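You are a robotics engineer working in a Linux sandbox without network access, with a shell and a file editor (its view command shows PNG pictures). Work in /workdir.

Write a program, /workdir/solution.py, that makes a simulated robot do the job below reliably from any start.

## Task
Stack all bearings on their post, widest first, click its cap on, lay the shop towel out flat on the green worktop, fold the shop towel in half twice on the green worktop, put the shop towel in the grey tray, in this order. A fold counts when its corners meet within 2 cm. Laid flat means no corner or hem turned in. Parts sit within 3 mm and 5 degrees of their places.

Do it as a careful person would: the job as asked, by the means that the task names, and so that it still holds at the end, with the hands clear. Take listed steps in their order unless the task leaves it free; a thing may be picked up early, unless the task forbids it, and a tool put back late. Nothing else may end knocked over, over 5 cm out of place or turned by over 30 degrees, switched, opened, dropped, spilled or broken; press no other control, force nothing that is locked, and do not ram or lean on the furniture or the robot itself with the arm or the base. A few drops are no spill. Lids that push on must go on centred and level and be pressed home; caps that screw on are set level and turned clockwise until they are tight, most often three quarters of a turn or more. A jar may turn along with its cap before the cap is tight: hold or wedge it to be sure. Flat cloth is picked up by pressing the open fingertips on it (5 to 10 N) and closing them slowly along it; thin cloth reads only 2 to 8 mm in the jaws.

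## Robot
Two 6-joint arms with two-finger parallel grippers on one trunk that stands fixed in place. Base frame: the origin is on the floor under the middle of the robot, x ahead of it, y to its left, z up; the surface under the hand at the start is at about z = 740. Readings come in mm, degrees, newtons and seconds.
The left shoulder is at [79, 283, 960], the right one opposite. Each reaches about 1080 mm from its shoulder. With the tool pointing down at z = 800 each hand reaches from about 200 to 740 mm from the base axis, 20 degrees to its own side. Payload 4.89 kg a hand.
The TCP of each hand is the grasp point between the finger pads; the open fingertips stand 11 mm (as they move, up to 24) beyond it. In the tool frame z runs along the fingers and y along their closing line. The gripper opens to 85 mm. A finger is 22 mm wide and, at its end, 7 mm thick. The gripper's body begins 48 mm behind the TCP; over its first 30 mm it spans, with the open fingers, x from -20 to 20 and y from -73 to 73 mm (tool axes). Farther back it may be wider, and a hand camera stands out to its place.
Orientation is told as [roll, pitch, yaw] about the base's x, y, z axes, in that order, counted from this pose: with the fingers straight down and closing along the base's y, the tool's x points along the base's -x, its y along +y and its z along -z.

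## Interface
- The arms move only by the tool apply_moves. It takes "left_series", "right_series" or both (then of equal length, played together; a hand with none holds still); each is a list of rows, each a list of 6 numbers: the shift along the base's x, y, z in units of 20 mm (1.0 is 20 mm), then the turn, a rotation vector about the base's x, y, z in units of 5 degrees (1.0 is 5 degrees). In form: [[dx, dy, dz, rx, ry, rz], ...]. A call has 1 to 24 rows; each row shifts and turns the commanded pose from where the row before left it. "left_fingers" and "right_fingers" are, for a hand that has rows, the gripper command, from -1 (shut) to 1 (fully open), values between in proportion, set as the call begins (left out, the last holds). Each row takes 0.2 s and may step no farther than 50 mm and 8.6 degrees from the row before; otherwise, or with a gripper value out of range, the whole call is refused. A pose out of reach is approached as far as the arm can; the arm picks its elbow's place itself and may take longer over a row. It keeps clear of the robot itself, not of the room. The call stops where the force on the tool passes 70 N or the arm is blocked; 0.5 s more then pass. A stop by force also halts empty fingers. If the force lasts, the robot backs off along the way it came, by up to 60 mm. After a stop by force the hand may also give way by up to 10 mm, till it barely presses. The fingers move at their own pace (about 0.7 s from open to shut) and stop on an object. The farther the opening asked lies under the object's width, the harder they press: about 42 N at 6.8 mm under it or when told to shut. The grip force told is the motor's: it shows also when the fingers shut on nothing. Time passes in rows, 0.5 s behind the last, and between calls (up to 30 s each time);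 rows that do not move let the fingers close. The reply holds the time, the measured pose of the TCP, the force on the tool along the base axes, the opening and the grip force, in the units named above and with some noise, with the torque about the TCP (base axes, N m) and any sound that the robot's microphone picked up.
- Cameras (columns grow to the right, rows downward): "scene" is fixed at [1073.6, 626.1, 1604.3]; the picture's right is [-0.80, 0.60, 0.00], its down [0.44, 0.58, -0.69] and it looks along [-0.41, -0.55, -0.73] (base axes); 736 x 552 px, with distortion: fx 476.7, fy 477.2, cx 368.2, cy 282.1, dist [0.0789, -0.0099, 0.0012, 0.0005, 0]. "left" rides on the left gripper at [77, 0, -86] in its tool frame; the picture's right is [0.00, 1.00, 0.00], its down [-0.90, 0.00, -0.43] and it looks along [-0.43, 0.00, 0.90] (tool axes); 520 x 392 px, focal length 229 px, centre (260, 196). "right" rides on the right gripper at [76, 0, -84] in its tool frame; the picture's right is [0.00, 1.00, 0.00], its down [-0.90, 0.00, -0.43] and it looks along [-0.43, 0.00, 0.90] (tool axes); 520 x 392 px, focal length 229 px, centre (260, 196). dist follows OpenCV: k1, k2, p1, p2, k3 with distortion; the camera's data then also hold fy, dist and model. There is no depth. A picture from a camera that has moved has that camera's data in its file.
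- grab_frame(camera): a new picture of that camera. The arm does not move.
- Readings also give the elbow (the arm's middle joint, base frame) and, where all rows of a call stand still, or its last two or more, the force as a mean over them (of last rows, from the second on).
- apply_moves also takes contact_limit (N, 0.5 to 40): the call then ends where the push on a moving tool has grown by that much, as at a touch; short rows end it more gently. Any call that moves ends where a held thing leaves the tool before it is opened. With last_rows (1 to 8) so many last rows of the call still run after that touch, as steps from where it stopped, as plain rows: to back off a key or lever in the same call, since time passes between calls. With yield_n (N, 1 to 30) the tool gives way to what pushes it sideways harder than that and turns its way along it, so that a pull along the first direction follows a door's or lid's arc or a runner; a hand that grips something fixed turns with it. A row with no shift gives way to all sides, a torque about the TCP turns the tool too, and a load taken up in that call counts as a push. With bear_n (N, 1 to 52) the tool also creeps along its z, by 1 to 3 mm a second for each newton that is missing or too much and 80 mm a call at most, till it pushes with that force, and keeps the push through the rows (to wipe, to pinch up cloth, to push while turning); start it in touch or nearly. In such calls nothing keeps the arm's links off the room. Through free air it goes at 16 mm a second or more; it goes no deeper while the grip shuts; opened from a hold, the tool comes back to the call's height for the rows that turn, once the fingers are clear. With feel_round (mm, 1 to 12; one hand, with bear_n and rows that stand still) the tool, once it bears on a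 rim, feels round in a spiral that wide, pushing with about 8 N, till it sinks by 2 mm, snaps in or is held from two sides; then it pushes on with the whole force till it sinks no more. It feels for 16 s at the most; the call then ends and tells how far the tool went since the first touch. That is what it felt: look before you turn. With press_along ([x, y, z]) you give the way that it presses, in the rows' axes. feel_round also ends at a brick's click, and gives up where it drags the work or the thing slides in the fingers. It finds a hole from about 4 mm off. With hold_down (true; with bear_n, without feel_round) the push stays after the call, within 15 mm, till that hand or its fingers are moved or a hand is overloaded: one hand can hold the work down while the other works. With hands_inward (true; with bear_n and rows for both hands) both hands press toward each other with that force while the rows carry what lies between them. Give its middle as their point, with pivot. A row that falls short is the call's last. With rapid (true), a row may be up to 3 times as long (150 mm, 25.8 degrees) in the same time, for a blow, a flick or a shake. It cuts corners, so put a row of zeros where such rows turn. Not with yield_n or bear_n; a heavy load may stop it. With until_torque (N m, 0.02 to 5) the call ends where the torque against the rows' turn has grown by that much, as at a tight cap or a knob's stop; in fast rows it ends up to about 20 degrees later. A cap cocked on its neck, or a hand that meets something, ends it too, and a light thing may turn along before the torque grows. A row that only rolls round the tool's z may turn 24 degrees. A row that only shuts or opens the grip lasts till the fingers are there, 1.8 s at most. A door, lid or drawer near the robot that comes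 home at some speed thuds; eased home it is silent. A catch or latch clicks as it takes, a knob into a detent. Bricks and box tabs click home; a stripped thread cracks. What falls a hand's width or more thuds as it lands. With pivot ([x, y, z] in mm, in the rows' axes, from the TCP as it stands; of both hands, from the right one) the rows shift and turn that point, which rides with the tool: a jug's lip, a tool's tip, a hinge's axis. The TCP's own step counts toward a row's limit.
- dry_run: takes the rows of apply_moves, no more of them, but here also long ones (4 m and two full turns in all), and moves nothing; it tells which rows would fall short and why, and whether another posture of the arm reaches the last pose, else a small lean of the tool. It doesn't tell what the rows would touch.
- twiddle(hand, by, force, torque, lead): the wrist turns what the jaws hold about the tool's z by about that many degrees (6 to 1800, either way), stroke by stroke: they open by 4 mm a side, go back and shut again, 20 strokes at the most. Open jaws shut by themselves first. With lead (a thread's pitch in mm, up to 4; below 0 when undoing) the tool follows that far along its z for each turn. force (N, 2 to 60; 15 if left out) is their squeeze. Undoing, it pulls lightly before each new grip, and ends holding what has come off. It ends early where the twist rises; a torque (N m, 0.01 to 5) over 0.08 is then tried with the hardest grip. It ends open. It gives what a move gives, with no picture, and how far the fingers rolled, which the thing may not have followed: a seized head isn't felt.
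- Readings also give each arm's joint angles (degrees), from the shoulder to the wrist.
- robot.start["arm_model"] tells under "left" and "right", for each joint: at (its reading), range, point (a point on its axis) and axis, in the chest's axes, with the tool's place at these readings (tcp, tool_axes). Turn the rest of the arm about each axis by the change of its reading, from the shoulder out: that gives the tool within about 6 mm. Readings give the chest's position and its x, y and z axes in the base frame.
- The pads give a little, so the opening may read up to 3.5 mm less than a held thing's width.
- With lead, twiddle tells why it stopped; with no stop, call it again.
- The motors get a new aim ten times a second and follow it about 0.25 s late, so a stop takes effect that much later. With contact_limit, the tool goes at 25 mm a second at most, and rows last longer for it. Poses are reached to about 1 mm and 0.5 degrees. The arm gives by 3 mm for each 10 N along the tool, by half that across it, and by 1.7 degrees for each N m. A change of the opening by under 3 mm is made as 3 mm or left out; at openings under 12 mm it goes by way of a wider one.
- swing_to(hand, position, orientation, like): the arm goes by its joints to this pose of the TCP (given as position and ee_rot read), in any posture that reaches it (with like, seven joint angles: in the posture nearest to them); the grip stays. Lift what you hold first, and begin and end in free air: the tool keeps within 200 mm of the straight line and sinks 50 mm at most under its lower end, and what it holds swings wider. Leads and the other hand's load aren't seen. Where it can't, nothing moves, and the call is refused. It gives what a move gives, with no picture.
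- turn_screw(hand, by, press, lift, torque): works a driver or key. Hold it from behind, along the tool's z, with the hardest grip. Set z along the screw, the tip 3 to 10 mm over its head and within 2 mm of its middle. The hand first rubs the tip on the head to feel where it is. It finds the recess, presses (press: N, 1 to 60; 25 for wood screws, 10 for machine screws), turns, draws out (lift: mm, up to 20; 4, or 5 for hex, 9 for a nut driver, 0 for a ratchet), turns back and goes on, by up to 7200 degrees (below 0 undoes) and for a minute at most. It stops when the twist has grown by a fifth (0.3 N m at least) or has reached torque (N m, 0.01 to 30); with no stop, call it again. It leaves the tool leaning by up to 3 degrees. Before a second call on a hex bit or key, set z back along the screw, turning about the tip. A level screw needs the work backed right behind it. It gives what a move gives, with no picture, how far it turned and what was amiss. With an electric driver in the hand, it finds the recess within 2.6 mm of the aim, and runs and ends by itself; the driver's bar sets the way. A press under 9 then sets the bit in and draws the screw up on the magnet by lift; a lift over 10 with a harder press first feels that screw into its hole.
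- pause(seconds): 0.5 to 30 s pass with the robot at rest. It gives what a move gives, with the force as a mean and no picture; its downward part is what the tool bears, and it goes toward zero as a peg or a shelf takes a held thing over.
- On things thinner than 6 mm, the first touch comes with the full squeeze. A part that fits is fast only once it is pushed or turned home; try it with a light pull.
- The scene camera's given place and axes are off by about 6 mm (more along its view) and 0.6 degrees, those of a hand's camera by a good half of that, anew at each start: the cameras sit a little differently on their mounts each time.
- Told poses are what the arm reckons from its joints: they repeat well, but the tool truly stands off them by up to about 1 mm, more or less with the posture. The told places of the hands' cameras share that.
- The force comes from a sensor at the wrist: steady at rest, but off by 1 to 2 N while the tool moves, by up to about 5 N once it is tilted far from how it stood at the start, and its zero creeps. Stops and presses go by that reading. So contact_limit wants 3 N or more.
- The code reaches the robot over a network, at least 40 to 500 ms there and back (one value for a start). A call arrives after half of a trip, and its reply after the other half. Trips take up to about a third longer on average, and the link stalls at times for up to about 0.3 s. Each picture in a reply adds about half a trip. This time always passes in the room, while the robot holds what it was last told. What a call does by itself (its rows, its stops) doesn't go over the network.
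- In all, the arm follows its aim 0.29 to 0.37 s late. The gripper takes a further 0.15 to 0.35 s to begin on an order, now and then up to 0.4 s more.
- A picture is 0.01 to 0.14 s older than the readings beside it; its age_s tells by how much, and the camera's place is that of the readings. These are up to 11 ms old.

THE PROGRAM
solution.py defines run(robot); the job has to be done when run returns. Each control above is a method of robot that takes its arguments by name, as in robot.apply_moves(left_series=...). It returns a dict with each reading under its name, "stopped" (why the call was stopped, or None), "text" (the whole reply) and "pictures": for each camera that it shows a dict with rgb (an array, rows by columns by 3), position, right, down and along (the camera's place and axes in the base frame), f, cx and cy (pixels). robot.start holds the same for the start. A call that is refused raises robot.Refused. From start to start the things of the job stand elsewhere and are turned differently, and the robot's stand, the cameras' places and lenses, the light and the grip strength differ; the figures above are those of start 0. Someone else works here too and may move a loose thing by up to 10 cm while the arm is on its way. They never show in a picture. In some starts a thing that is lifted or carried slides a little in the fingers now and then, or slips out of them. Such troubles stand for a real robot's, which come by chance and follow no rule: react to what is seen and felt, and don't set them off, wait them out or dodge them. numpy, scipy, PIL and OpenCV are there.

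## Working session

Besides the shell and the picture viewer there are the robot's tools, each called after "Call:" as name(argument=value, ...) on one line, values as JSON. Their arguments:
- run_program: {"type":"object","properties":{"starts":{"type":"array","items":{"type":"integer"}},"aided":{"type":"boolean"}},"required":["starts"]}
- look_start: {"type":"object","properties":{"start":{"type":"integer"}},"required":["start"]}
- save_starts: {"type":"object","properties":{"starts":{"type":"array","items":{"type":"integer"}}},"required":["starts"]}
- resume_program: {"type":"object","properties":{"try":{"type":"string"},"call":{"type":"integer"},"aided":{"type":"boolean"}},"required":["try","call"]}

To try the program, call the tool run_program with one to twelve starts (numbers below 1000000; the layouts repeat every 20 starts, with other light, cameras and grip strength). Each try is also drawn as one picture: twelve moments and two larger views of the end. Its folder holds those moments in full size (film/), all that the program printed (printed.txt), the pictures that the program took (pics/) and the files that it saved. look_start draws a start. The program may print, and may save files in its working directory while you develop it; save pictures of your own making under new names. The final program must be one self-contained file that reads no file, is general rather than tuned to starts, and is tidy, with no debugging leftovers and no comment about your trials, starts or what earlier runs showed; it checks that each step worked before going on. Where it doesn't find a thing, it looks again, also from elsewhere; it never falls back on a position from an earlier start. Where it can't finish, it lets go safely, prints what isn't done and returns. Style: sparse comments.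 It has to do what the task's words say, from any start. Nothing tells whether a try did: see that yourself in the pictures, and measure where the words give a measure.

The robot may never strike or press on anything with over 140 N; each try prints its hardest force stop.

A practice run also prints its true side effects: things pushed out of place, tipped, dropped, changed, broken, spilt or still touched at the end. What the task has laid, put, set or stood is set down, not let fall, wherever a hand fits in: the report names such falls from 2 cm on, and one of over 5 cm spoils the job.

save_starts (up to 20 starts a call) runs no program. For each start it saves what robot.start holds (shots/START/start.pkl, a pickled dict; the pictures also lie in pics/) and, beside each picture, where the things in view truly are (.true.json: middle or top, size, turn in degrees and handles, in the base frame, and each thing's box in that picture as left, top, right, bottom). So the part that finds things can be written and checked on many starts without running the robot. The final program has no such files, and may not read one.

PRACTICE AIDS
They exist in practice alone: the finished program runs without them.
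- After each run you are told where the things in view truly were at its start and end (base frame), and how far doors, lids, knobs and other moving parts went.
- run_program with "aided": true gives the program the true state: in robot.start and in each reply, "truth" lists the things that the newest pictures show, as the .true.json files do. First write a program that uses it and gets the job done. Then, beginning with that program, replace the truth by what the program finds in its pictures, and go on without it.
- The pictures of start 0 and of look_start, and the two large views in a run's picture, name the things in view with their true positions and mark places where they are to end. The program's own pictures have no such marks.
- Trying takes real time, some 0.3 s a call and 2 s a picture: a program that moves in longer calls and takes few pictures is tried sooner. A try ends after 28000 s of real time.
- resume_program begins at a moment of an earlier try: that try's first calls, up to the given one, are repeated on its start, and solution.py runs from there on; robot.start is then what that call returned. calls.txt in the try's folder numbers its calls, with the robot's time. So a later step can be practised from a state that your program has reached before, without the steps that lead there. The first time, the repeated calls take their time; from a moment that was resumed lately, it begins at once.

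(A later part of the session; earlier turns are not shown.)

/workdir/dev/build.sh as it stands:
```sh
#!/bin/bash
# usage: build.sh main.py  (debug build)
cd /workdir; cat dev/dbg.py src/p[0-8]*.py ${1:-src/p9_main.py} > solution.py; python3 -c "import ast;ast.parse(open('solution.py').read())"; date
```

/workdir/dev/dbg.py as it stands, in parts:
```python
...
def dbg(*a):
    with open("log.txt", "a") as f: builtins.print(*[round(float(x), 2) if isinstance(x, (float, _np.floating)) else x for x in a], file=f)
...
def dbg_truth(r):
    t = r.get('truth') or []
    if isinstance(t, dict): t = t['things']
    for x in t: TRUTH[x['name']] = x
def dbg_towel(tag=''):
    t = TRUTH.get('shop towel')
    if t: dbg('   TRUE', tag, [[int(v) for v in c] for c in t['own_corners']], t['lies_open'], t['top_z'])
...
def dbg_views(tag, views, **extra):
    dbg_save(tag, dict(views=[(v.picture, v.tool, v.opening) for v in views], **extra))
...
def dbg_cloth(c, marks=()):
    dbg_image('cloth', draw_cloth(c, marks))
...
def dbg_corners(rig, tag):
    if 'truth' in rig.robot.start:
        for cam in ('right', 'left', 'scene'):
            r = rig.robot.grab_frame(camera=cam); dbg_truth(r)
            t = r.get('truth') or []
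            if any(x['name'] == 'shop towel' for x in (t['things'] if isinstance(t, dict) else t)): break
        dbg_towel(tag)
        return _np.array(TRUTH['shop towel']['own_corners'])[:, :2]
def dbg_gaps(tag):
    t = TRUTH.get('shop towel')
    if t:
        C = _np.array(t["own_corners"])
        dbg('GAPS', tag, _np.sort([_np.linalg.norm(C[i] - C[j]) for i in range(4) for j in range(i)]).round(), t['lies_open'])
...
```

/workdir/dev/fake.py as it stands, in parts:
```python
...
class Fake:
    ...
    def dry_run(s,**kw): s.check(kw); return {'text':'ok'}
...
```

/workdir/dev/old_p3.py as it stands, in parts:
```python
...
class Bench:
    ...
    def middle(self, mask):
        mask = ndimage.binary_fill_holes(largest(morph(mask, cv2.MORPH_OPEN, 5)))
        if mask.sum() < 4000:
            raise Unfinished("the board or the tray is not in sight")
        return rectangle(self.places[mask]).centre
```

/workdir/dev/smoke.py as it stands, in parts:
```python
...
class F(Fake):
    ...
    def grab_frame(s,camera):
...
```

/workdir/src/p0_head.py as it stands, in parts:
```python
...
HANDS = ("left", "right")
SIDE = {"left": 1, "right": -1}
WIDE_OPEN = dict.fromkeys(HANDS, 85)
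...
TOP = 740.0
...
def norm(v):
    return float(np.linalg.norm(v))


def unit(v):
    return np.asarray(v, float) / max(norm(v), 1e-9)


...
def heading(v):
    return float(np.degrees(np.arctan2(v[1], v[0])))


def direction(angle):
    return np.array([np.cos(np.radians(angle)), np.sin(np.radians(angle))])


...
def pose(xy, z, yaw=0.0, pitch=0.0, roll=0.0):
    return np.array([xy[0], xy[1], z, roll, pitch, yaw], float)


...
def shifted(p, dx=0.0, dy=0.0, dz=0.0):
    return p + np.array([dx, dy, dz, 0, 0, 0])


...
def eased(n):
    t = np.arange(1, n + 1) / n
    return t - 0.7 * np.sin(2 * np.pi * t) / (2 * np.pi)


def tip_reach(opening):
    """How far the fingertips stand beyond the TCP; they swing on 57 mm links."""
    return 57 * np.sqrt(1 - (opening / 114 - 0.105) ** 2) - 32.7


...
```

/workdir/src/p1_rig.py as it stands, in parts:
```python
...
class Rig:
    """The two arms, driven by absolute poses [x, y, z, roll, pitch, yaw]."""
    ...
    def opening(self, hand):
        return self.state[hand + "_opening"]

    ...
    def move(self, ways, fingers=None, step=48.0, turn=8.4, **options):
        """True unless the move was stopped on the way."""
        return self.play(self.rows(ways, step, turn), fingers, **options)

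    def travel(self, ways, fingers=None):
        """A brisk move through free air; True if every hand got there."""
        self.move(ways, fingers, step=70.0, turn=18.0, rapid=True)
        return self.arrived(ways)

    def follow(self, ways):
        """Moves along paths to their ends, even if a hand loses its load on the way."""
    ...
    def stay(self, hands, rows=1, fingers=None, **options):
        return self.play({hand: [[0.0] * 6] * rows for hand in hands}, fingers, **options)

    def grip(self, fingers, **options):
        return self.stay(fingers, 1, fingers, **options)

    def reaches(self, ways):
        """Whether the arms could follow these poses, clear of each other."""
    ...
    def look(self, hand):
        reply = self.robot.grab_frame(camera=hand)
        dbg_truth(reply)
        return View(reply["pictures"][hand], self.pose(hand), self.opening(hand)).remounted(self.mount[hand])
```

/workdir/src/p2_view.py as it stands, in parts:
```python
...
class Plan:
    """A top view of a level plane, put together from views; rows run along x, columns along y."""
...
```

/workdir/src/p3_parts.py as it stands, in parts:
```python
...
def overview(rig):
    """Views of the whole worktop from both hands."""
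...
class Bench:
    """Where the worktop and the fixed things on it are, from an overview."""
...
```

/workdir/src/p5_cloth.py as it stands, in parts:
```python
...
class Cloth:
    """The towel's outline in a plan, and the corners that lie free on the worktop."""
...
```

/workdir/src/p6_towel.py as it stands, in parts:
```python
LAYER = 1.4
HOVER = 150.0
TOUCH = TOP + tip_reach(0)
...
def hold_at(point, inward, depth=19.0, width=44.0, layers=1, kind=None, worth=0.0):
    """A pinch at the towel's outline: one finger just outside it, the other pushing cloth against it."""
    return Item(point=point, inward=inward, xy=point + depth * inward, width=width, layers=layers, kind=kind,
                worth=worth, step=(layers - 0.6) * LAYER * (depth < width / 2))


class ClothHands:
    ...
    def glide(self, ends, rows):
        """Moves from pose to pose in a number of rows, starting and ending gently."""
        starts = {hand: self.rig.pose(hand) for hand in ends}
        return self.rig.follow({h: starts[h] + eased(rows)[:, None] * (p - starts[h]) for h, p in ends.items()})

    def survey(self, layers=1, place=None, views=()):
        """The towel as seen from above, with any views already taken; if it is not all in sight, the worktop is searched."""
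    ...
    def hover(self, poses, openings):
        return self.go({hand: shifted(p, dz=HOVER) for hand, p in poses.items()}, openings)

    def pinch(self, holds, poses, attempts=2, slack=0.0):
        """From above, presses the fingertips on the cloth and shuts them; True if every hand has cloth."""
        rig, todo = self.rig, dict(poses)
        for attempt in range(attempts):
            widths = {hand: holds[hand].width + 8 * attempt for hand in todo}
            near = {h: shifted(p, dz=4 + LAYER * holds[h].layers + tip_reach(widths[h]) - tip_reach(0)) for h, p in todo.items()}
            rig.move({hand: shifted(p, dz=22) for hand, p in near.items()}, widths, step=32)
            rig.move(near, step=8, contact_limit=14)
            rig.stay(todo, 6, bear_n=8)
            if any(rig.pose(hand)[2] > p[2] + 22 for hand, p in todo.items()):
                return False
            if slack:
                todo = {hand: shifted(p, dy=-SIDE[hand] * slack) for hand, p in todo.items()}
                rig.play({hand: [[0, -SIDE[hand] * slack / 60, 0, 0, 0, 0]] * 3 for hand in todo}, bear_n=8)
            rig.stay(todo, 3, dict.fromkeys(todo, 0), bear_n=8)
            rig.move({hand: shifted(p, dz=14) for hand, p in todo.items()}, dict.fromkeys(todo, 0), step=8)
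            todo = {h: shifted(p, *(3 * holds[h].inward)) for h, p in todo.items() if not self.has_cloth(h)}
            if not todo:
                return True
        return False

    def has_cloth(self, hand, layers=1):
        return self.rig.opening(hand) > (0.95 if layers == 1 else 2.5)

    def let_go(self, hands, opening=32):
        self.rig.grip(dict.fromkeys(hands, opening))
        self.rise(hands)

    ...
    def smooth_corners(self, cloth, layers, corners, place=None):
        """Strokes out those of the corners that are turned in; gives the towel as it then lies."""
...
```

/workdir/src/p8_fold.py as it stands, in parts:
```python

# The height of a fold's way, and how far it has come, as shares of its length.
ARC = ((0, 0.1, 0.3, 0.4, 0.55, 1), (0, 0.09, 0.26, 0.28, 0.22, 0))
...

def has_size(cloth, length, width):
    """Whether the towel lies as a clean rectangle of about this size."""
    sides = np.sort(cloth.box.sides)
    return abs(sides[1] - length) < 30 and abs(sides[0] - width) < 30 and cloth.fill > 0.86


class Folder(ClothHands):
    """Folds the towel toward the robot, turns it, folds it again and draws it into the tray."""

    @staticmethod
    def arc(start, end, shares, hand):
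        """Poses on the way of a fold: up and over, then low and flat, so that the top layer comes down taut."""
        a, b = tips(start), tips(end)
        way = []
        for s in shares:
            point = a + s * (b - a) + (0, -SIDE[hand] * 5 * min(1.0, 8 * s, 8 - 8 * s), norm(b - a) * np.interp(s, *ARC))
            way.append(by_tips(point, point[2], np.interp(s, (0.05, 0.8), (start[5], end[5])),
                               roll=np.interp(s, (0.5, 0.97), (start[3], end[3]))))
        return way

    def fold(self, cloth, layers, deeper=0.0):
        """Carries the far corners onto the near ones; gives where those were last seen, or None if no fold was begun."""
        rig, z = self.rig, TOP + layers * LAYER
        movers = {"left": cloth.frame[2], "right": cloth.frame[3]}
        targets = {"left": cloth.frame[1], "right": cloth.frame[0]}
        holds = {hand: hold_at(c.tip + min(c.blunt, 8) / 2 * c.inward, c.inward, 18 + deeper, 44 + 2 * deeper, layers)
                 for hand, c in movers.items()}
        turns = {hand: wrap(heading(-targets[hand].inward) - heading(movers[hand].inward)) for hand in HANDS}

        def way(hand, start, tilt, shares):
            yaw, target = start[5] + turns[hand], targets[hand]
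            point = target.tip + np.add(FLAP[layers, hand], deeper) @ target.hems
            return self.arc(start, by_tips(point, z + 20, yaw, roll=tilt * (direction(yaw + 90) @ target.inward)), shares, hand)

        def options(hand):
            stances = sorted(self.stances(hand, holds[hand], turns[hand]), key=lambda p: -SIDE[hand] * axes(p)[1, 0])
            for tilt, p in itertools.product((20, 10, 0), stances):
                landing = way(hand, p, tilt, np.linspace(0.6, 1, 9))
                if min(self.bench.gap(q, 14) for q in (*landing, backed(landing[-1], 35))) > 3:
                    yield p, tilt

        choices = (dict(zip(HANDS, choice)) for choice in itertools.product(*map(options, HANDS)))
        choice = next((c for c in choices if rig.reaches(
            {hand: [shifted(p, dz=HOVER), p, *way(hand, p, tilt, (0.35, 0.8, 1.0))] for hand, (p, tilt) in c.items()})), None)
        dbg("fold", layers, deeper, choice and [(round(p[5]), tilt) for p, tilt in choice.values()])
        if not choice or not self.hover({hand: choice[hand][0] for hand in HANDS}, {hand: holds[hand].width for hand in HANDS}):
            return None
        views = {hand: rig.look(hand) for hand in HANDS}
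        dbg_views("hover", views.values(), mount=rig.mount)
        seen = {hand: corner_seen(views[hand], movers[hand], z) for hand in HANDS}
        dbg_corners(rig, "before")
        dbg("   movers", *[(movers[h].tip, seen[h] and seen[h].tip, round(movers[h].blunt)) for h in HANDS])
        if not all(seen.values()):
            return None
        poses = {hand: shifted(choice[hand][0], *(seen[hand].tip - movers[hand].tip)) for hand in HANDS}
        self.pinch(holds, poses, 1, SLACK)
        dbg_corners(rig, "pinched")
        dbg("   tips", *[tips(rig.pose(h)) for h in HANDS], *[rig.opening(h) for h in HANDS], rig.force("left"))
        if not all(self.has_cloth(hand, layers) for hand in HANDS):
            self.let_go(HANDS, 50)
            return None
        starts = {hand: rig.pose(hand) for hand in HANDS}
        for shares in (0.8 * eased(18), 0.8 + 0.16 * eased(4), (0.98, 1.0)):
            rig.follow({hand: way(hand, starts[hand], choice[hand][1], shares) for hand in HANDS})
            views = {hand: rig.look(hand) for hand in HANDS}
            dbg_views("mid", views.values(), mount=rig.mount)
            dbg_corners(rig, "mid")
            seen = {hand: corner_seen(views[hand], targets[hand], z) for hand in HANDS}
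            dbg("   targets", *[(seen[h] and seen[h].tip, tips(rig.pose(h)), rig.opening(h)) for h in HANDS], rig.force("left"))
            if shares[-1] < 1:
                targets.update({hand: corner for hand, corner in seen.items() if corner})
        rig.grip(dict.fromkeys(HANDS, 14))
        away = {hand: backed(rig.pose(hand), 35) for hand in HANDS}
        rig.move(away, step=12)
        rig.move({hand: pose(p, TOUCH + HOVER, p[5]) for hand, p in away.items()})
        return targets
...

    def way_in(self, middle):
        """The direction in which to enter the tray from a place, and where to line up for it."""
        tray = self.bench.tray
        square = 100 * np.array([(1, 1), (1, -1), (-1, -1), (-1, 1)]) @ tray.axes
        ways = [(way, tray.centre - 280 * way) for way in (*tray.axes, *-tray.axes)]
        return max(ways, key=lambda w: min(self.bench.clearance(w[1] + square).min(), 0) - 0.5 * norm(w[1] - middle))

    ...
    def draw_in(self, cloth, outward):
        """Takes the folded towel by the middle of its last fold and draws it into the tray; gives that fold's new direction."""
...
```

View /workdir/pics/m.png

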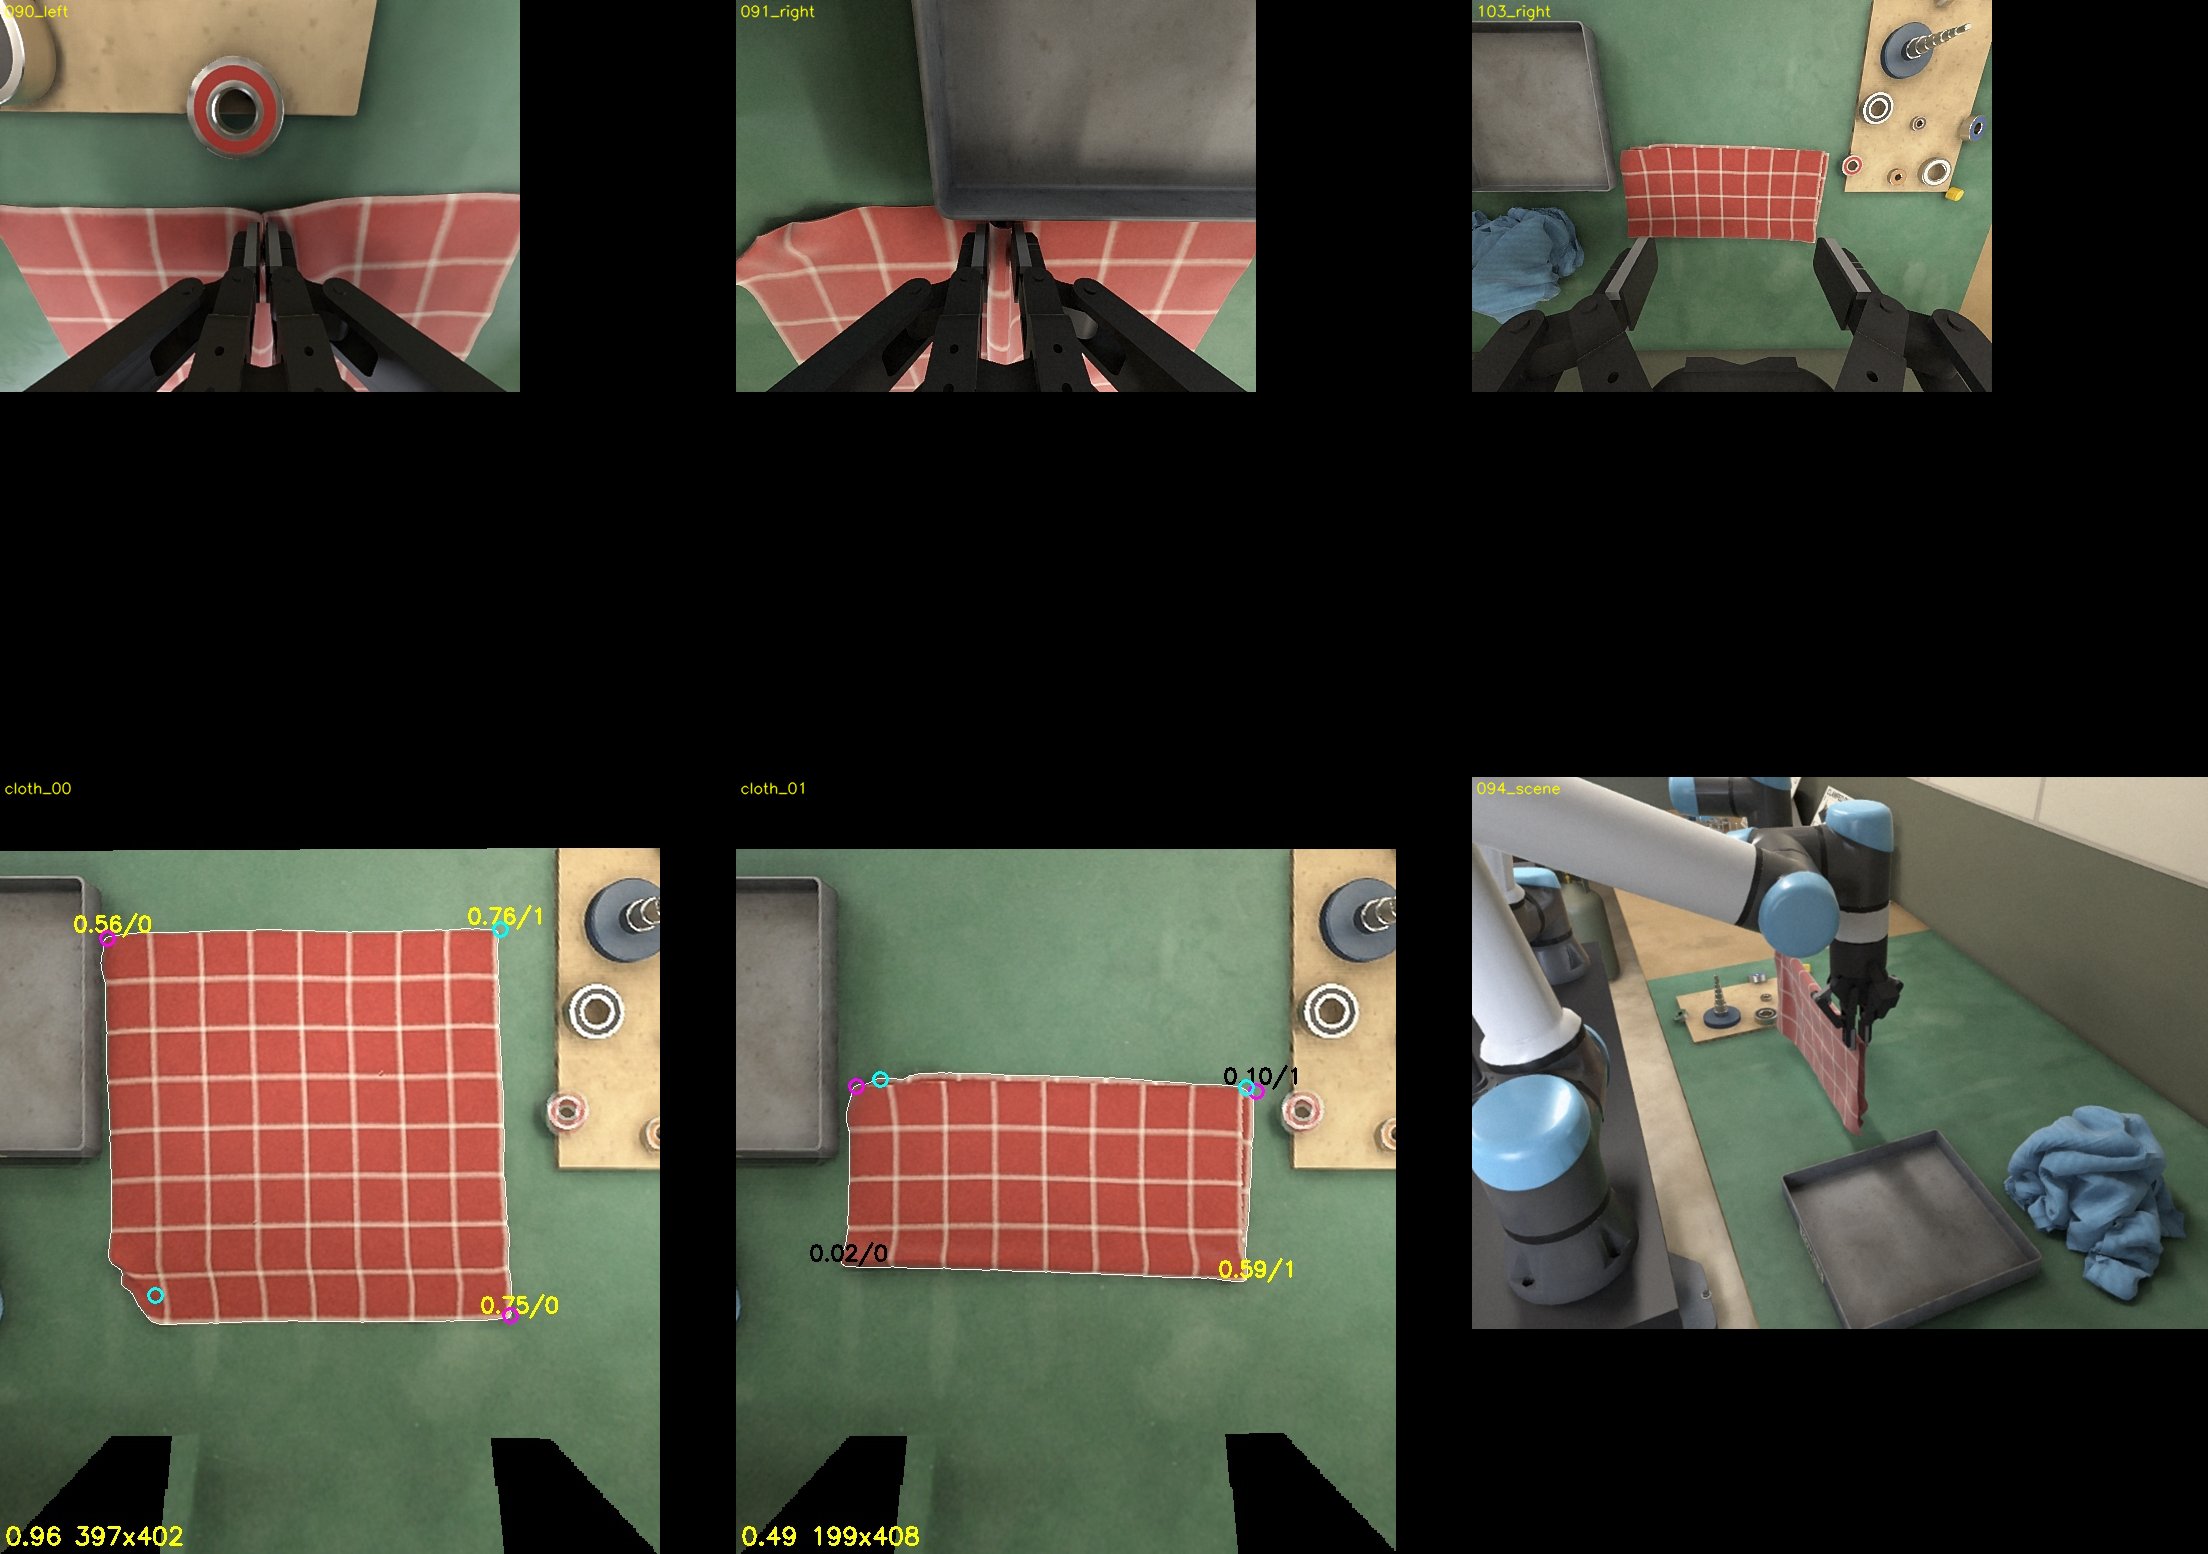

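```bash
cd /workdir && cat > dev/m41.py <<'E'
def snap(rig, tag):
    r = rig.robot.grab_frame(camera='scene'); dbg_truth(r); dbg_towel(tag); dbg_gaps(tag)

def pleat(job, poses, width, layers, force=8):
    rig = job.rig
    near = {h: shifted(p, dz=4 + LAYER * layers + tip_reach(width) - tip_reach(0)) for h, p in poses.items()}
    rig.move({hand: shifted(p, dz=22) for hand, p in near.items()}, dict.fromkeys(poses, width), step=32)
    rig.move(near, step=8, contact_limit=14)
    rig.stay(poses, 6, bear_n=force)
    rig.stay(poses, 3, dict.fromkeys(poses, 0), bear_n=force)
    rig.move({hand: shifted(p, dz=14) for hand, p in poses.items()}, dict.fromkeys(poses, 0), step=8)
    dbg('   pleat', width, [rig.opening(h) for h in poses])

def midfold(job, cloth, layers, width, inset, end):
    rig = job.rig
    f = cloth.frame
    near, far = (f[0].tip + f[1].tip) / 2, (f[2].tip + f[3].tip) / 2
    along = unit(far - near)
    for holder in (('left', 'right'), ('right', 'left')):
        poses = {holder[0]: pose(near + inset * along, TOUCH, heading(along)), holder[1]: pose(far - inset * along, TOUCH, heading(along) - 180 * SIDE[holder[1]])}
        ok = rig.reaches({h: [shifted(p, dz=HOVER), p, shifted(p, dy=150, dz=220), shifted(p, dy=-80)] for h, p in poses.items()})
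        dbg('mids', near, far, poses, ok)
        if ok: break
    job.hover(poses, dict.fromkeys(HANDS, width))
    todo = dict(poses)
    for attempt in range(3):
        pleat(job, todo, width + 8 * attempt, layers)
        snap(rig, 'pleated')
        todo = {h: p for h, p in todo.items() if not job.has_cloth(h)}
        if not todo: break
    [rig.look(h) for h in HANDS]
    def at(dy, z): return {h: shifted(p, dy=dy, dz=z) for h, p in poses.items()}
    job.glide(at(end + 225, 215), 14)
    rig.stay(HANDS, 3)
    snap(rig, 'hang')
    path = [at(end + (1 - t) * 225, 215 + min(1, 1.03 * t) * (16 - 215)) for t in eased(20)]
    rig.follow({h: [p[h] for p in path[:10]] for h in HANDS}); snap(rig, 'half')
    rig.follow({h: [p[h] for p in path[10:]] for h in HANDS}); snap(rig, 'laid')
    job.let_go(HANDS, 30)
    snap(rig, 'done')

def run(robot):
    dbg(time.time()); dbg_truth(robot.start)
    rig = Rig(robot)
    rig.grip(WIDE_OPEN)
    bench = Bench(overview(rig))
    job = Folder(rig, bench)
    cloth = job.survey(2)
    midfold(job, cloth, 2, 62, 14, -80)
    cloth = job.survey(4)
    dbg(time.time())
E
dev/build.sh dev/m41.py
```

```text
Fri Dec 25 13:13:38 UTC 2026
```

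Call:
resume_program(try="022_start9", call=81, aided=true)

```text
start 9: the program ran to its end; ended at 197 s after 52 calls; force stops 0; side effects: none; picture: runs/023_start9/film.png
truly, at the start (base frame, mm): white-sealed bearing middle [576.0, 240.0, 755.0], turned -90.0 degrees; black-sealed bearing middle [462.0, 104.0, 756.0], turned 154.0 degrees; blue-sealed bearing middle [495.0, 292.0, 754.0], turned -112.0 degrees; red-sealed bearing middle [563.0, 77.0, 755.0], turned 36.0 degrees; green-sealed bearing middle [291.0, 186.0, 752.0], turned -65.0 degrees; orange-sealed bearing middle [586.0, 170.0, 754.0], turned -90.0 degrees; brown-sealed bearing middle [487.0, 189.0, 753.0], turned 47.0 degrees; keeper cap middle [622.0, 295.0, 753.0], turned 85.0 degrees; shop towel middle [564.0, -126.0, 759.0], its own corners [[536.0, -137.0, 741.0], [503.0, -233.0, 741.0], [659.0, -168.0, 757.0], [611.0, 42.0, 741.0]], 29% lying open; green worktop top [647.0, -210.0, 740.0], turned -90.0 degrees; grey tray top [474.0, -513.0, 744.0], turned -90.0 degrees; bearing board middle [458.0, 180.0, 744.0], turned -90.0 degrees; bearing post middle [373.0, 140.0, 804.0], turned -90.0 degrees; new copper coil middle [608.0, 660.0, 759.0], turned -90.0 degrees
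truly, at the end (base frame, mm): white-sealed bearing middle [576.0, 240.0, 755.0], turned -90.0 degrees; black-sealed bearing middle [462.0, 104.0, 756.0], turned 154.0 degrees; blue-sealed bearing middle [495.0, 292.0, 754.0], turned -112.0 degrees; red-sealed bearing middle [563.0, 77.0, 755.0], turned 36.0 degrees; green-sealed bearing middle [291.0, 186.0, 752.0], turned -65.0 degrees; orange-sealed bearing middle [586.0, 170.0, 754.0], turned -90.0 degrees; brown-sealed bearing middle [487.0, 189.0, 753.0], turned 47.0 degrees; keeper cap middle [622.0, 295.0, 753.0], turned 85.0 degrees; shop towel middle [642.0, -161.0, 753.0], its own corners [[557.0, -54.0, 741.0], [538.0, -73.0, 741.0], [575.0, -190.0, 741.0], [585.0, -125.0, 744.0]], 27% lying open; green worktop top [647.0, -210.0, 740.0], turned -90.0 degrees; grey tray top [474.0, -513.0, 744.0], turned -90.0 degrees; new copper coil middle [608.0, 660.0, 759.0], turned -90.0 degrees; bearing board middle [458.0, 180.0, 744.0], turned -90.0 degrees; bearing post middle [373.0, 140.0, 804.0], turned -90.0 degrees; wing nut middle [668.0, 797.0, 867.0], turned -90.0 degrees
```

```bash
cd /workdir; grep -vE "^      mv" runs/023_start9/log.txt | cut -c1-220; grep -E "^      mv" runs/023_start9/log.txt | sed -n 7,20p | cut -c1-230; ls runs/023_start9/pics/*.png | tail -12
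```

```text
1798204572.24
   post [373.2 140.2 763. ] 0.24
   tray [ 473.9 -514.7   90.1] [ 474.4 -517. ] 18.41 [ 474.4 -517. ] 18.46 False
   TRUE survey [[542, 38, 741], [538, 28, 742], [537, -362, 741], [530, -338, 755]] 0.51 757.0
survey 0 154.9 0.49 0.96 [408. 191. 398. 188.] [10.7  6.6  0.   0. ] [ 625.6 -169.9] -2.08 7.3
   dry: left hand would fall short: row 5, 6 (row 5: the arm would meet the other arm; short by 43.0 mm and 0.0 degrees; another posture of the arm reaches the last pose)
right h
mids [ 534.  -165.5] [ 723.6 -172.1] {'left': array([ 548., -166.,  764.,    0.,    0.,   -2.]), 'right': array([ 709.6, -171.6,  764. ,    0. ,    0. ,  178. ])} False
   dry: left hand would fall short: row 9, 10, 11 (row 9: the arm would meet the other arm; short by 82.0 mm and 0.0 degrees; no clear posture reaches the last pose from here; it
mids [ 534.  -165.5] [ 723.6 -172.1] {'right': array([ 548., -166.,  764.,    0.,    0.,   -2.]), 'left': array([ 709.6, -171.6,  764. ,    0. ,    0. , -182. ])} False
   pleat 62 [12.3, 4.0]
   TRUE pleated [[544, 18, 741], [538, 4, 742], [550, -342, 744], [541, -326, 756]] 0.45 767.0
GAPS pleated [ 15.  22. 330. 344. 346. 360.] 0.45
   TRUE hang [[545, 15, 741], [539, 3, 742], [580, -200, 741], [572, -179, 741]] 0.25 891.0
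GAPS hang [ 13.  22. 185. 196. 207. 218.] 0.25
   TRUE half [[538, -17, 741], [528, -28, 741], [581, -187, 741], [583, -127, 741]] 0.2 872.0
GAPS half [ 15.  60. 113. 119. 168. 175.] 0.2
   TRUE laid [[556, -56, 741], [536, -77, 741], [575, -190, 741], [585, -125, 744]] 0.25 781.0
GAPS laid [ 29.  66.  69.  75. 120. 135.] 0.25
   TRUE done [[557, -54, 741], [538, -73, 741], [575, -190, 741], [585, -125, 744]] 0.27 781.0
GAPS done [ 27.  66.  70.  76. 123. 137.] 0.27
   tray [ 473.9 -514.7   90.1] [ 473.7 -516.5] 17.95 [ 473.7 -516.5] 17.95 False
   TRUE survey [[557, -54, 741], [538, -73, 741], [575, -190, 741], [585, -125, 744]] 0.27 781.0
survey 1 196.6 0.26 0.87 [221. 215. 191. 193.] [ 3.1 28.2 26.2  4.8] [ 640.5 -160.2] 0.0 110.27
1798204830.79
      mv 159.0 12 {'l': 62, 'r': 62}  |r [ 547.7 -166.6  915.2    0.1   -0.1   -1.7] F[-0.4 -0.1  0.3] o62.4/0 |l [ 709.9 -171.8  914.1    0.     0.  -181.7] F[0.5 0.  0.4] o62.0/0 
      mv 160.7 4 {'r': 62, 'l': 62}  |r [ 548.1 -165.9  786.6    0.1   -0.1   -2.2] F[0.  0.  0.4] o62.4/0 |l [ 709.8 -171.8  787.6   -0.2   -0.2 -182.1] F[ 0.1  0.1 -0.5] o62.0/0 
      mv 162.3 3  {'contact_limit': 14} |r [ 548.3 -165.6  765.7    0.1   -0.1   -2.2] F[ 0.  -0.1  0.7] o62.4/0 |l [ 709.2 -171.4  765.8    0.     0.4 -182.2] F[-0.3 -0.5  0.5] o62.0/0 
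      mv 164.3 6  {'bear_n': 8} |r [ 548.3 -165.5  760.7    0.    -0.1   -2.2] F[-0.6 -0.4  5.4] o63.2/1 |l [ 709.2 -171.8  759.6    0.     0.4 -182.2] F[-0.7  0.3  5.7] o62.8/2 
      mv 168.0 3 {'r': 0, 'l': 0} {'bear_n': 8} |r [ 548.9 -164.9  766.7    0.1   -0.4   -2.2] F[1.  1.4 8.4] o12.7/21 |l [ 709.5 -172.2  765.7    0.4    0.4 -182.2] F[-0.5 -1.1  8.1] o4.4/21 
      mv 169.1 2 {'r': 0, 'l': 0}  |r [ 546.6 -166.8  774.3   -0.2    0.2   -2.2] F[ 1.3 -0.1  0.3] o12.3/21 |l [ 709.1 -170.2  772.3   -0.2    0.  -181.7] F[ 0.1  0.1 -0.2] o4.0/20 
      mv 171.8 14   |r [ 547.6 -118.1  843.1    0.     0.6   -1.6] F[ 0.6 -0.2  0.1] o12.3/20 |l [ 709.3 -115.5  851.7   -0.3   -0.4 -181.7] F[-0.6 -1.2  0.3] o4.0/21 
      mv 172.8 8   |r [ 547.  -103.6  863.4   -0.1    0.1   -2.1] F[ 1.  -0.2  0.6] o12.3/21 |l [ 709.3  -99.2  876.    -0.1    0.1 -181.7] F[-1.  -0.7 -0.4] o4.0/21 
      mv 173.9 7   |r [547.6 -89.2 883.1  -0.1   0.1  -2.1] F[1.3 0.  0.3] o12.3/20 |l [ 709.7  -80.6  899.7   -0.1    0.1 -182.2] F[-0.6 -0.8  0.3] o4.0/21 
      mv 175.2 3   |l [ 709.6  -80.8  899.5   -0.1    0.1 -182.2] F[-0.6 -0.2  0.1] o4.0/21 |r [547.6 -89.2 883.2  -0.1   0.1  -2.1] F[0.9 0.  0.4] o12.3/20 
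      mv 176.5 12   |l [ 709.6  -64.2  926.    -0.1    0.1 -182.2] F[-0.9 -0.4 -0.5] o4.0/21 |r [548.  -74.8 903.8  -0.1   0.1  -2.1] F[ 1.2 -0.2  0.8] o12.3/21 
      mv 177.4 3   |l [ 709.7  -72.4  922.    -0.1    0.  -182.2] F[-1.2 -0.5  0.5] o4.0/21 |r [547.9 -96.8 909.9  -0.1   0.1  -2.1] F[2.1 0.6 0.7] o12.3/20 
      mv 178.7 3   |l [ 710.1 -139.   877.2    0.     0.1 -181.7] F[-0.1 -0.9  0.6] o4.0/21 |r [ 547.5 -133.2  876.5    0.3   -0.1   -1.6] F[ 1.  -0.1  0.4] o12.3/21 
      mv 181.6 10   |l [ 707.4 -242.   779.7    0.5    0.1 -182.1] F[0.5 0.5 1. ] o4.0/21 |r [ 548.2 -242.1  779.8   -0.2    0.1   -2.1] F[0.2 0.1 0.2] o12.3/21 
runs/023_start9/pics/117_right.png
runs/023_start9/pics/120_right.png
runs/023_start9/pics/122_right.png
runs/023_start9/pics/132_scene.png
runs/023_start9/pics/133_left.png
runs/023_start9/pics/134_right.png
runs/023_start9/pics/139_scene.png
runs/023_start9/pics/143_scene.png
runs/023_start9/pics/147_scene.png
runs/023_start9/pics/152_scene.png
runs/023_start9/pics/157_right.png
runs/023_start9/pics/159_right.png
```

```bash
cd /workdir && cat > dev/m42.py <<'E'
def run(robot):
    dbg(time.time())
    rig = Rig(robot)
    def pair(c, z, span, angle):
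        return {h: pose(np.array(c) + SIDE[h] * span / 2 * direction(angle), TOUCH + z, angle - 90 - 90 * SIDE[h]) for h in HANDS}
    out = []
    for span in (372, 165):
        for x in (560, 625, 690):
            for y in (-300, -180, -60, 60):
                rig.travel(pair((x, y), 260, span, 90))
                line = ''
                for angle in (0, 15, 30, 45, 60, 90, 120, 135, 150, 165, 180):
                    for z in (230, 0):
                        way = [pair((x, y), 230, span, a) for a in np.linspace(90, angle, 4)[1:]] + [pair((x, y), z, span, angle)]
                        rows = rig.rows({h: [p[h] for p in way] for h in HANDS}, 150, 45)
                        t = robot.dry_run(**{h + '_series': r for h, r in rows.items()})['text']
                        line += '.' if 'fall short' not in t else 'M' if 'other arm' in t else 'x'
                        if line[-1] == 'x': out.append((span, x, y, angle, z, t[:200]))
                    line += ' '
                dbg('MAP', span, x, y, line)
    for o in out: dbg(*o)
    dbg(time.time())
E
dev/build.sh dev/m42.py
```

```text
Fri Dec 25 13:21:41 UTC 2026
```

Call:
run_program(starts=[0], aided=true)

```text
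start 0: the program ran to its end; ended at 256 s after 552 calls; force stops 0; side effects: none; picture: runs/024_start0/film.png
truly, at the start (base frame, mm): white-sealed bearing middle [726.0, 240.0, 755.0], turned -90.0 degrees; black-sealed bearing middle [644.0, 118.0, 756.0], turned -90.0 degrees; blue-sealed bearing middle [611.0, 220.0, 756.0], turned -28.0 degrees; red-sealed bearing middle [723.0, 87.0, 755.0], turned 39.0 degrees; green-sealed bearing middle [612.0, 293.0, 752.0], turned -130.0 degrees; orange-sealed bearing middle [736.0, 170.0, 754.0], turned -90.0 degrees; brown-sealed bearing middle [676.0, 180.0, 753.0], turned -90.0 degrees; keeper cap middle [478.0, 225.0, 758.0], turned 77.0 degrees; shop towel middle [712.0, -206.0, 761.0], its own corners [[684.0, -205.0, 741.0], [627.0, -290.0, 759.0], [769.0, -255.0, 741.0], [806.0, -76.0, 744.0]], 25% lying open; green worktop top [797.0, -210.0, 740.0], turned -90.0 degrees; grey tray top [603.0, -550.0, 744.0], turned -84.0 degrees; bearing post middle [523.0, 140.0, 804.0], turned -90.0 degrees; bearing board middle [608.0, 180.0, 744.0], turned -90.0 degrees
truly, at the end (base frame, mm): white-sealed bearing middle [726.0, 240.0, 755.0], turned -90.0 degrees; black-sealed bearing middle [644.0, 118.0, 756.0], turned -90.0 degrees; blue-sealed bearing middle [611.0, 220.0, 756.0], turned -28.0 degrees; red-sealed bearing middle [723.0, 87.0, 755.0], turned 39.0 degrees; green-sealed bearing middle [612.0, 293.0, 752.0], turned -130.0 degrees; orange-sealed bearing middle [736.0, 170.0, 754.0], turned -90.0 degrees; brown-sealed bearing middle [676.0, 180.0, 753.0], turned -90.0 degrees; keeper cap middle [478.0, 225.0, 758.0], turned 77.0 degrees; shop towel middle [712.0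, -206.0, 761.0], its own corners [[684.0, -205.0, 741.0], [627.0, -290.0, 759.0], [769.0, -255.0, 741.0], [806.0, -76.0, 744.0]], 25% lying open; green worktop top [797.0, -210.0, 740.0], turned -90.0 degrees; grey tray top [603.0, -550.0, 744.0], turned -84.0 degrees; bearing board middle [608.0, 180.0, 744.0], turned -90.0 degrees; bearing post middle [523.0, 140.0, 804.0], turned -90.0 degrees
```

```bash
cd /workdir; echo "angles 0 15 30 45 60 90 120 135 150 165 180"; grep -E "^MAP" runs/024_start0/log.txt | awk '{printf "%4s %4s %5s  ", $2,$3,$4; for(i=5;i<=NF;i++) printf "%s ", $i; print ""}'; grep -E "^(372|165)" runs/024_start0/log.txt | cut -c1-170 | awk 'NR%4==1' | head -24
```

```text
angles 0 15 30 45 60 90 120 135 150 165 180
 372  560  -300  xx xx xx .. .. .. .. .. .. .. MM 
 372  560  -180  xx .. .. .. .. .. .. .. .. .. .. 
 372  560   -60  .. .. .. .. .. .. .. .. .. .. .. 
 372  560    60  .. .. .. .. .. .. .. .. .. .. .. 
 372  625  -300  xx xx xx xx .. .. .. .. .. .. xx 
 372  625  -180  xx xx xx .. .. .. .. .. .. .. .. 
 372  625   -60  xx .. .. .. .. .. .. .. .. .. .. 
 372  625    60  .. .. .. .. .. .. .. .. .. .. xx 
 372  690  -300  xx xx xx xx xx .. .. .. .. .. MM 
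 372  690  -180  xx xx xx xx .. .. .. .. .. .. .. 
 372  690   -60  xx xx .. .. .. .. .. .. .. .. xx 
 372  690    60  xx .. .. .. .. .. .. .. .. xx xx 
 165  560  -300  xx xx xx .. .. .. .. .. .. .. xx 
 165  560  -180  .. .. .. .. .. .. .. .. .. MM MM 
 165  560   -60  .. .. .. .. .. .. .. .. .. .. MM 
 165  560    60  .. .. .. .. .. .. .. .. .. .. .. 
 165  625  -300  xx xx xx xx xx .. .. .. .. .. xx 
 165  625  -180  .. .. .. .. .. .. .. .. .. MM MM 
 165  625   -60  MM .. .. .. .. .. .. .. .. .. MM 
 165  625    60  MM .. .. .. .. .. .. .. .. .. MM 
 165  690  -300  xx xx xx xx xx xx xx .. .. MM xx 
 165  690  -180  xx xx xx .. .. .. .. .. .. MM MM 
 165  690   -60  .. .. .. .. .. .. .. .. .. .. MM 
 165  690    60  MM .. .. .. .. .. .. .. .. .. .. 
372 560 -300 0 230 left hand would fall short: row 2, 3, 4 (row 2: joint 3 at its end (1 is at the shoulder); short by 31.0 mm and 10.0 degrees; no clear posture reaches 
372 560 -300 30 230 left hand would fall short: row 3, 4 (row 3: joint 3 at its end (1 is at the shoulder); short by 32.0 mm and 10.0 degrees; no clear posture reaches th
372 625 -300 0 230 left hand would fall short: row 2, 3, 4 (row 2: joint 3 at its end (1 is at the shoulder); short by 79.0 mm and 24.0 degrees; no clear posture reaches 
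372 625 -300 30 230 left hand would fall short: row 2, 3, 4 (row 2: joint 3 at its end (1 is at the shoulder); short by 16.0 mm and 5.0 degrees; no clear posture reaches 
372 625 -300 180 230 right hand would fall short: row 3, 4 (row 3: joint 6 at its end (1 is at the shoulder); short by 20.0 mm and 7.0 degrees; no clear posture reaches t
372 625 -180 15 230 left hand would fall short: row 3, 4 (row 3: joint 3 at its end (1 is at the shoulder); short by 51.0 mm and 15.0 degrees; no clear posture reaches th
372 625 -60 0 230 left hand would fall short: row 3, 4 (row 3: joint 3 at its end (1 is at the shoulder); short by 13.0 mm and 4.0 degrees; no clear posture reaches the l
372 690 -300 0 230 left hand would fall short: row 1, 2, 3, 4 (row 1: joint 3 at its end (1 is at the shoulder); short by 42.0 mm and 13.0 degrees; no clear posture reach
372 690 -300 30 230 left hand would fall short: row 2, 3, 4 (row 2: joint 3 at its end (1 is at the shoulder); short by 66.0 mm and 20.0 degrees; no clear posture reaches
372 690 -300 60 230 left hand would fall short: row 3, 4 (row 3: joint 3 at its end (1 is at the shoulder); short by 33.0 mm and 10.0 degrees; no clear posture reaches th
372 690 -180 15 230 left hand would fall short: row 2, 3, 4 (row 2: joint 3 at its end (1 is at the shoulder); short by 29.0 mm and 8.0 degrees; no clear posture reaches 
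372 690 -180 45 230 left hand would fall short: row 3, 4 (row 3: joint 3 at its end (1 is at the shoulder); short by 14.0 mm and 4.0 degrees; no clear posture reaches the
372 690 -60 15 230 left hand would fall short: row 3, 4 (row 3: joint 3 at its end (1 is at the shoulder); short by 46.0 mm and 14.0 degrees; no clear posture reaches the
372 690 60 0 230 left hand would fall short: row 3, 4 (row 3: joint 3 at its end (1 is at the shoulder); short by 19.0 mm and 6.0 degrees; no clear posture reaches the la
372 690 60 180 230 right hand would fall short: row 3, 4 (row 3: joint 3 at its end (1 is at the shoulder); short by 95.0 mm and 29.0 degrees; no clear posture reaches th
165 560 -300 15 230 left hand would fall short: row 3, 4 (row 3: joint 3 at its end (1 is at the shoulder); short by 28.0 mm and 19.0 degrees; no clear posture reaches th
165 560 -300 180 230 right hand would fall short: row 3, 4 (row 3: joint 6 at its end (1 is at the shoulder); short by 8.0 mm and 7.0 degrees; no clear posture reaches th
165 625 -300 15 230 left hand would fall short: row 2, 3, 4 (row 2: joint 3 at its end (1 is at the shoulder); short by 36.0 mm and 25.0 degrees; no clear posture reaches
165 625 -300 45 230 left hand would fall short: row 2, 3, 4 (row 2: joint 3 at its end (1 is at the shoulder); short by 7.0 mm and 4.0 degrees; no clear posture reaches t
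165 625 -300 180 230 right hand would fall short: row 3, 4 (row 3: joint 6 at its end (1 is at the shoulder); short by 7.0 mm and 6.0 degrees; another posture of the arm 
165 690 -300 15 230 left hand would fall short: row 1, 2, 3, 4 (row 1: joint 3 at its end (1 is at the shoulder); short by 63.0 mm and 24.0 degrees; no clear posture reac
165 690 -300 45 230 left hand would fall short: row 1, 2, 3, 4 (row 1: joint 3 at its end (1 is at the shoulder); short by 51.0 mm and 14.0 degrees; no clear posture reac
165 690 -300 90 230 left hand would fall short: row 1 (row 1: joint 3 at its end (1 is at the shoulder); short by 35.0 mm and 0.0 degrees; no clear posture reaches the la
165 690 -300 180 230 left hand would fall short: row 3, 4 (row 3: joint 3 at its end (1 is at the shoulder); short by 37.0 mm and 25.0 degrees; no clear posture reaches t
```

```bash
cd /workdir && cp src/p8_fold.py dev/old4_p8.py && cp src/p6_towel.py dev/old4_p6.py && cp src/p7_flat.py dev/old4_p7.py && cp src/p5_cloth.py dev/old4_p5.py
python3 - <<'E'
s=open('/workdir/src/p8_fold.py').read()
a=s.index('# The height of a fold'); b=s.index('def has_size')
s=s[:a]+'''PLEAT = 62.0
HANG = 218.0


'''+s[b:]
a=s.index('class Folder'); b=s.index('    def way_in')
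s=s[:a]+'''class Folder(ClothHands):
    """Folds the towel by taking up the line of the fold and laying the hanging halves down; then puts it in the tray."""

    @staticmethod
    def pleats(cloth, layers):
        """Holds at the middles of two opposite sides, the long ones if there are such."""
        corners = [corner.tip for corner in cloth.frame]
        if layers > 1 and cloth.box.sides[1] > cloth.box.sides[0]:
            corners = corners[1:] + corners[:1]
        middles = (corners[1] + corners[2]) / 2, (corners[0] + corners[3]) / 2
        left, right = sorted(middles, key=lambda middle: -middle[1])
        return {"left": hold_at(left, unit(right - left), 14, PLEAT, layers),
                "right": hold_at(right, unit(left - right), 14, PLEAT, layers)}

    @staticmethod
    def either_end(middle, lift, span, angle):
        return {hand: pose(middle + SIDE[hand] * span / 2 * direction(angle), TOUCH + lift, angle - 90 - 90 * SIDE[hand])
                for hand in HANDS}

    def folding(self, holds, place, angle, side):
        """Stages of a fold: the pinch, up, round to an angle, and down toward one side so that the towel ends at the place."""
        chord = holds["left"].xy - holds["right"].xy
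        start, first, span = holds["right"].xy + chord / 2, heading(chord), norm(chord)
        way = direction(angle + 90 * side)
        above = place - 155 * way
        stages = ([(start, 0.0, first)], [(start, 14 + t * (HANG - 14), first) for t in eased(12)],
                  [(start + t * (above - start), HANG, first + t * (angle - first)) for t in np.r_[eased(16), 1, 1]],
                  [(above + 225 * t * way, HANG + min(1.0, 1.03 * t) * (16 - HANG), angle) for t in eased(20)])
        stages = [[self.either_end(middle, lift, span, turn) for middle, lift, turn in stage] for stage in stages]
        return [{hand: [poses[hand] for poses in stage] for hand in HANDS} for stage in stages]

    def fold(self, cloth, layers, place, angles, side):
        """One fold; gives the direction in which it then faces, or None if it was not begun."""
        rig, holds = self.rig, self.pleats(cloth, layers)
        for angle in angles:
            stages = self.folding(holds, place, angle, side)
            if rig.reaches({hand: [shifted(stages[0][hand][0], dz=HOVER), *(stage[hand][-1] for stage in stages)] for hand in HANDS}):
                break
        else:
            return None
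        dbg("fold", layers, angle, holds["left"].xy, holds["right"].xy)
        if not self.hover({hand: way[0] for hand, way in stages[0].items()}, WIDE_OPEN):
            return None
        views = [rig.look(hand) for hand in HANDS]
        dbg_views("hover", views, mount=rig.mount)
        near = Cloth(Plan(views, cloth.centre - 300, cloth.centre + 300, TOP + 0.6 + LAYER * layers))
        dbg_cloth(near)
        if not near.found or max(norm(a.tip - b.tip) for a, b in zip(cloth.frame, near.frame)) > 25:
            return None
        holds = self.pleats(near, layers)
        dbg("   near", holds["left"].xy, holds["right"].xy, near.sides)
        pinch, *stages = self.folding(holds, place, angle, side)
        held = self.pinch(holds, {hand: way[0] for hand, way in pinch.items()}, 3)
        dbg_corners(rig, "pinched")
        dbg("   held", held, *[rig.opening(h) for h in HANDS])
        for stage in stages if held else ():
            rig.follow(stage)
            dbg_corners(rig, "stage")
        self.let_go(HANDS, 30)
        return direction(angle + 90 * side) if held else None

'''+s[b:]
open('/workdir/src/p8_fold.py','w').write(s)
s=open('/workdir/src/p6_towel.py').read()
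s=s.replace('''attempts=2, slack=0.0):''','''attempts=2):''')
a=s.index('            if slack:'); b=s.index('            rig.stay(todo, 3, dict.fromkeys(todo, 0), bear_n=8)')
s=s[:a]+s[b:]
open('/workdir/src/p6_towel.py','w').write(s)
E
cat > dev/m43.py <<'E'
def run(robot):
    dbg(time.time()); dbg_truth(robot.start)
    rig = Rig(robot)
    rig.grip(WIDE_OPEN)
    bench = Bench(overview(rig))
    job = Folder(rig, bench)
    cloth = job.survey()
    cloth = job.smooth_corners(cloth, 1, range(4))
    place = np.array([590, -150.0])
    out = job.fold(cloth, 1, place, (165, 150, 135), -1)
    cloth = job.survey(2, place); dbg_gaps('fold1')
    out = job.fold(cloth, 2, place, (150, 135, 120), 1)
    cloth = job.survey(4, place); dbg_gaps('fold2')
    job.draw_in(cloth, out)
    cloth = job.survey(4, bench.tray.centre); dbg_gaps('tray')
    dbg(time.time())
E
dev/build.sh dev/m43.py
```

```text
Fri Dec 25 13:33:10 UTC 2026
```

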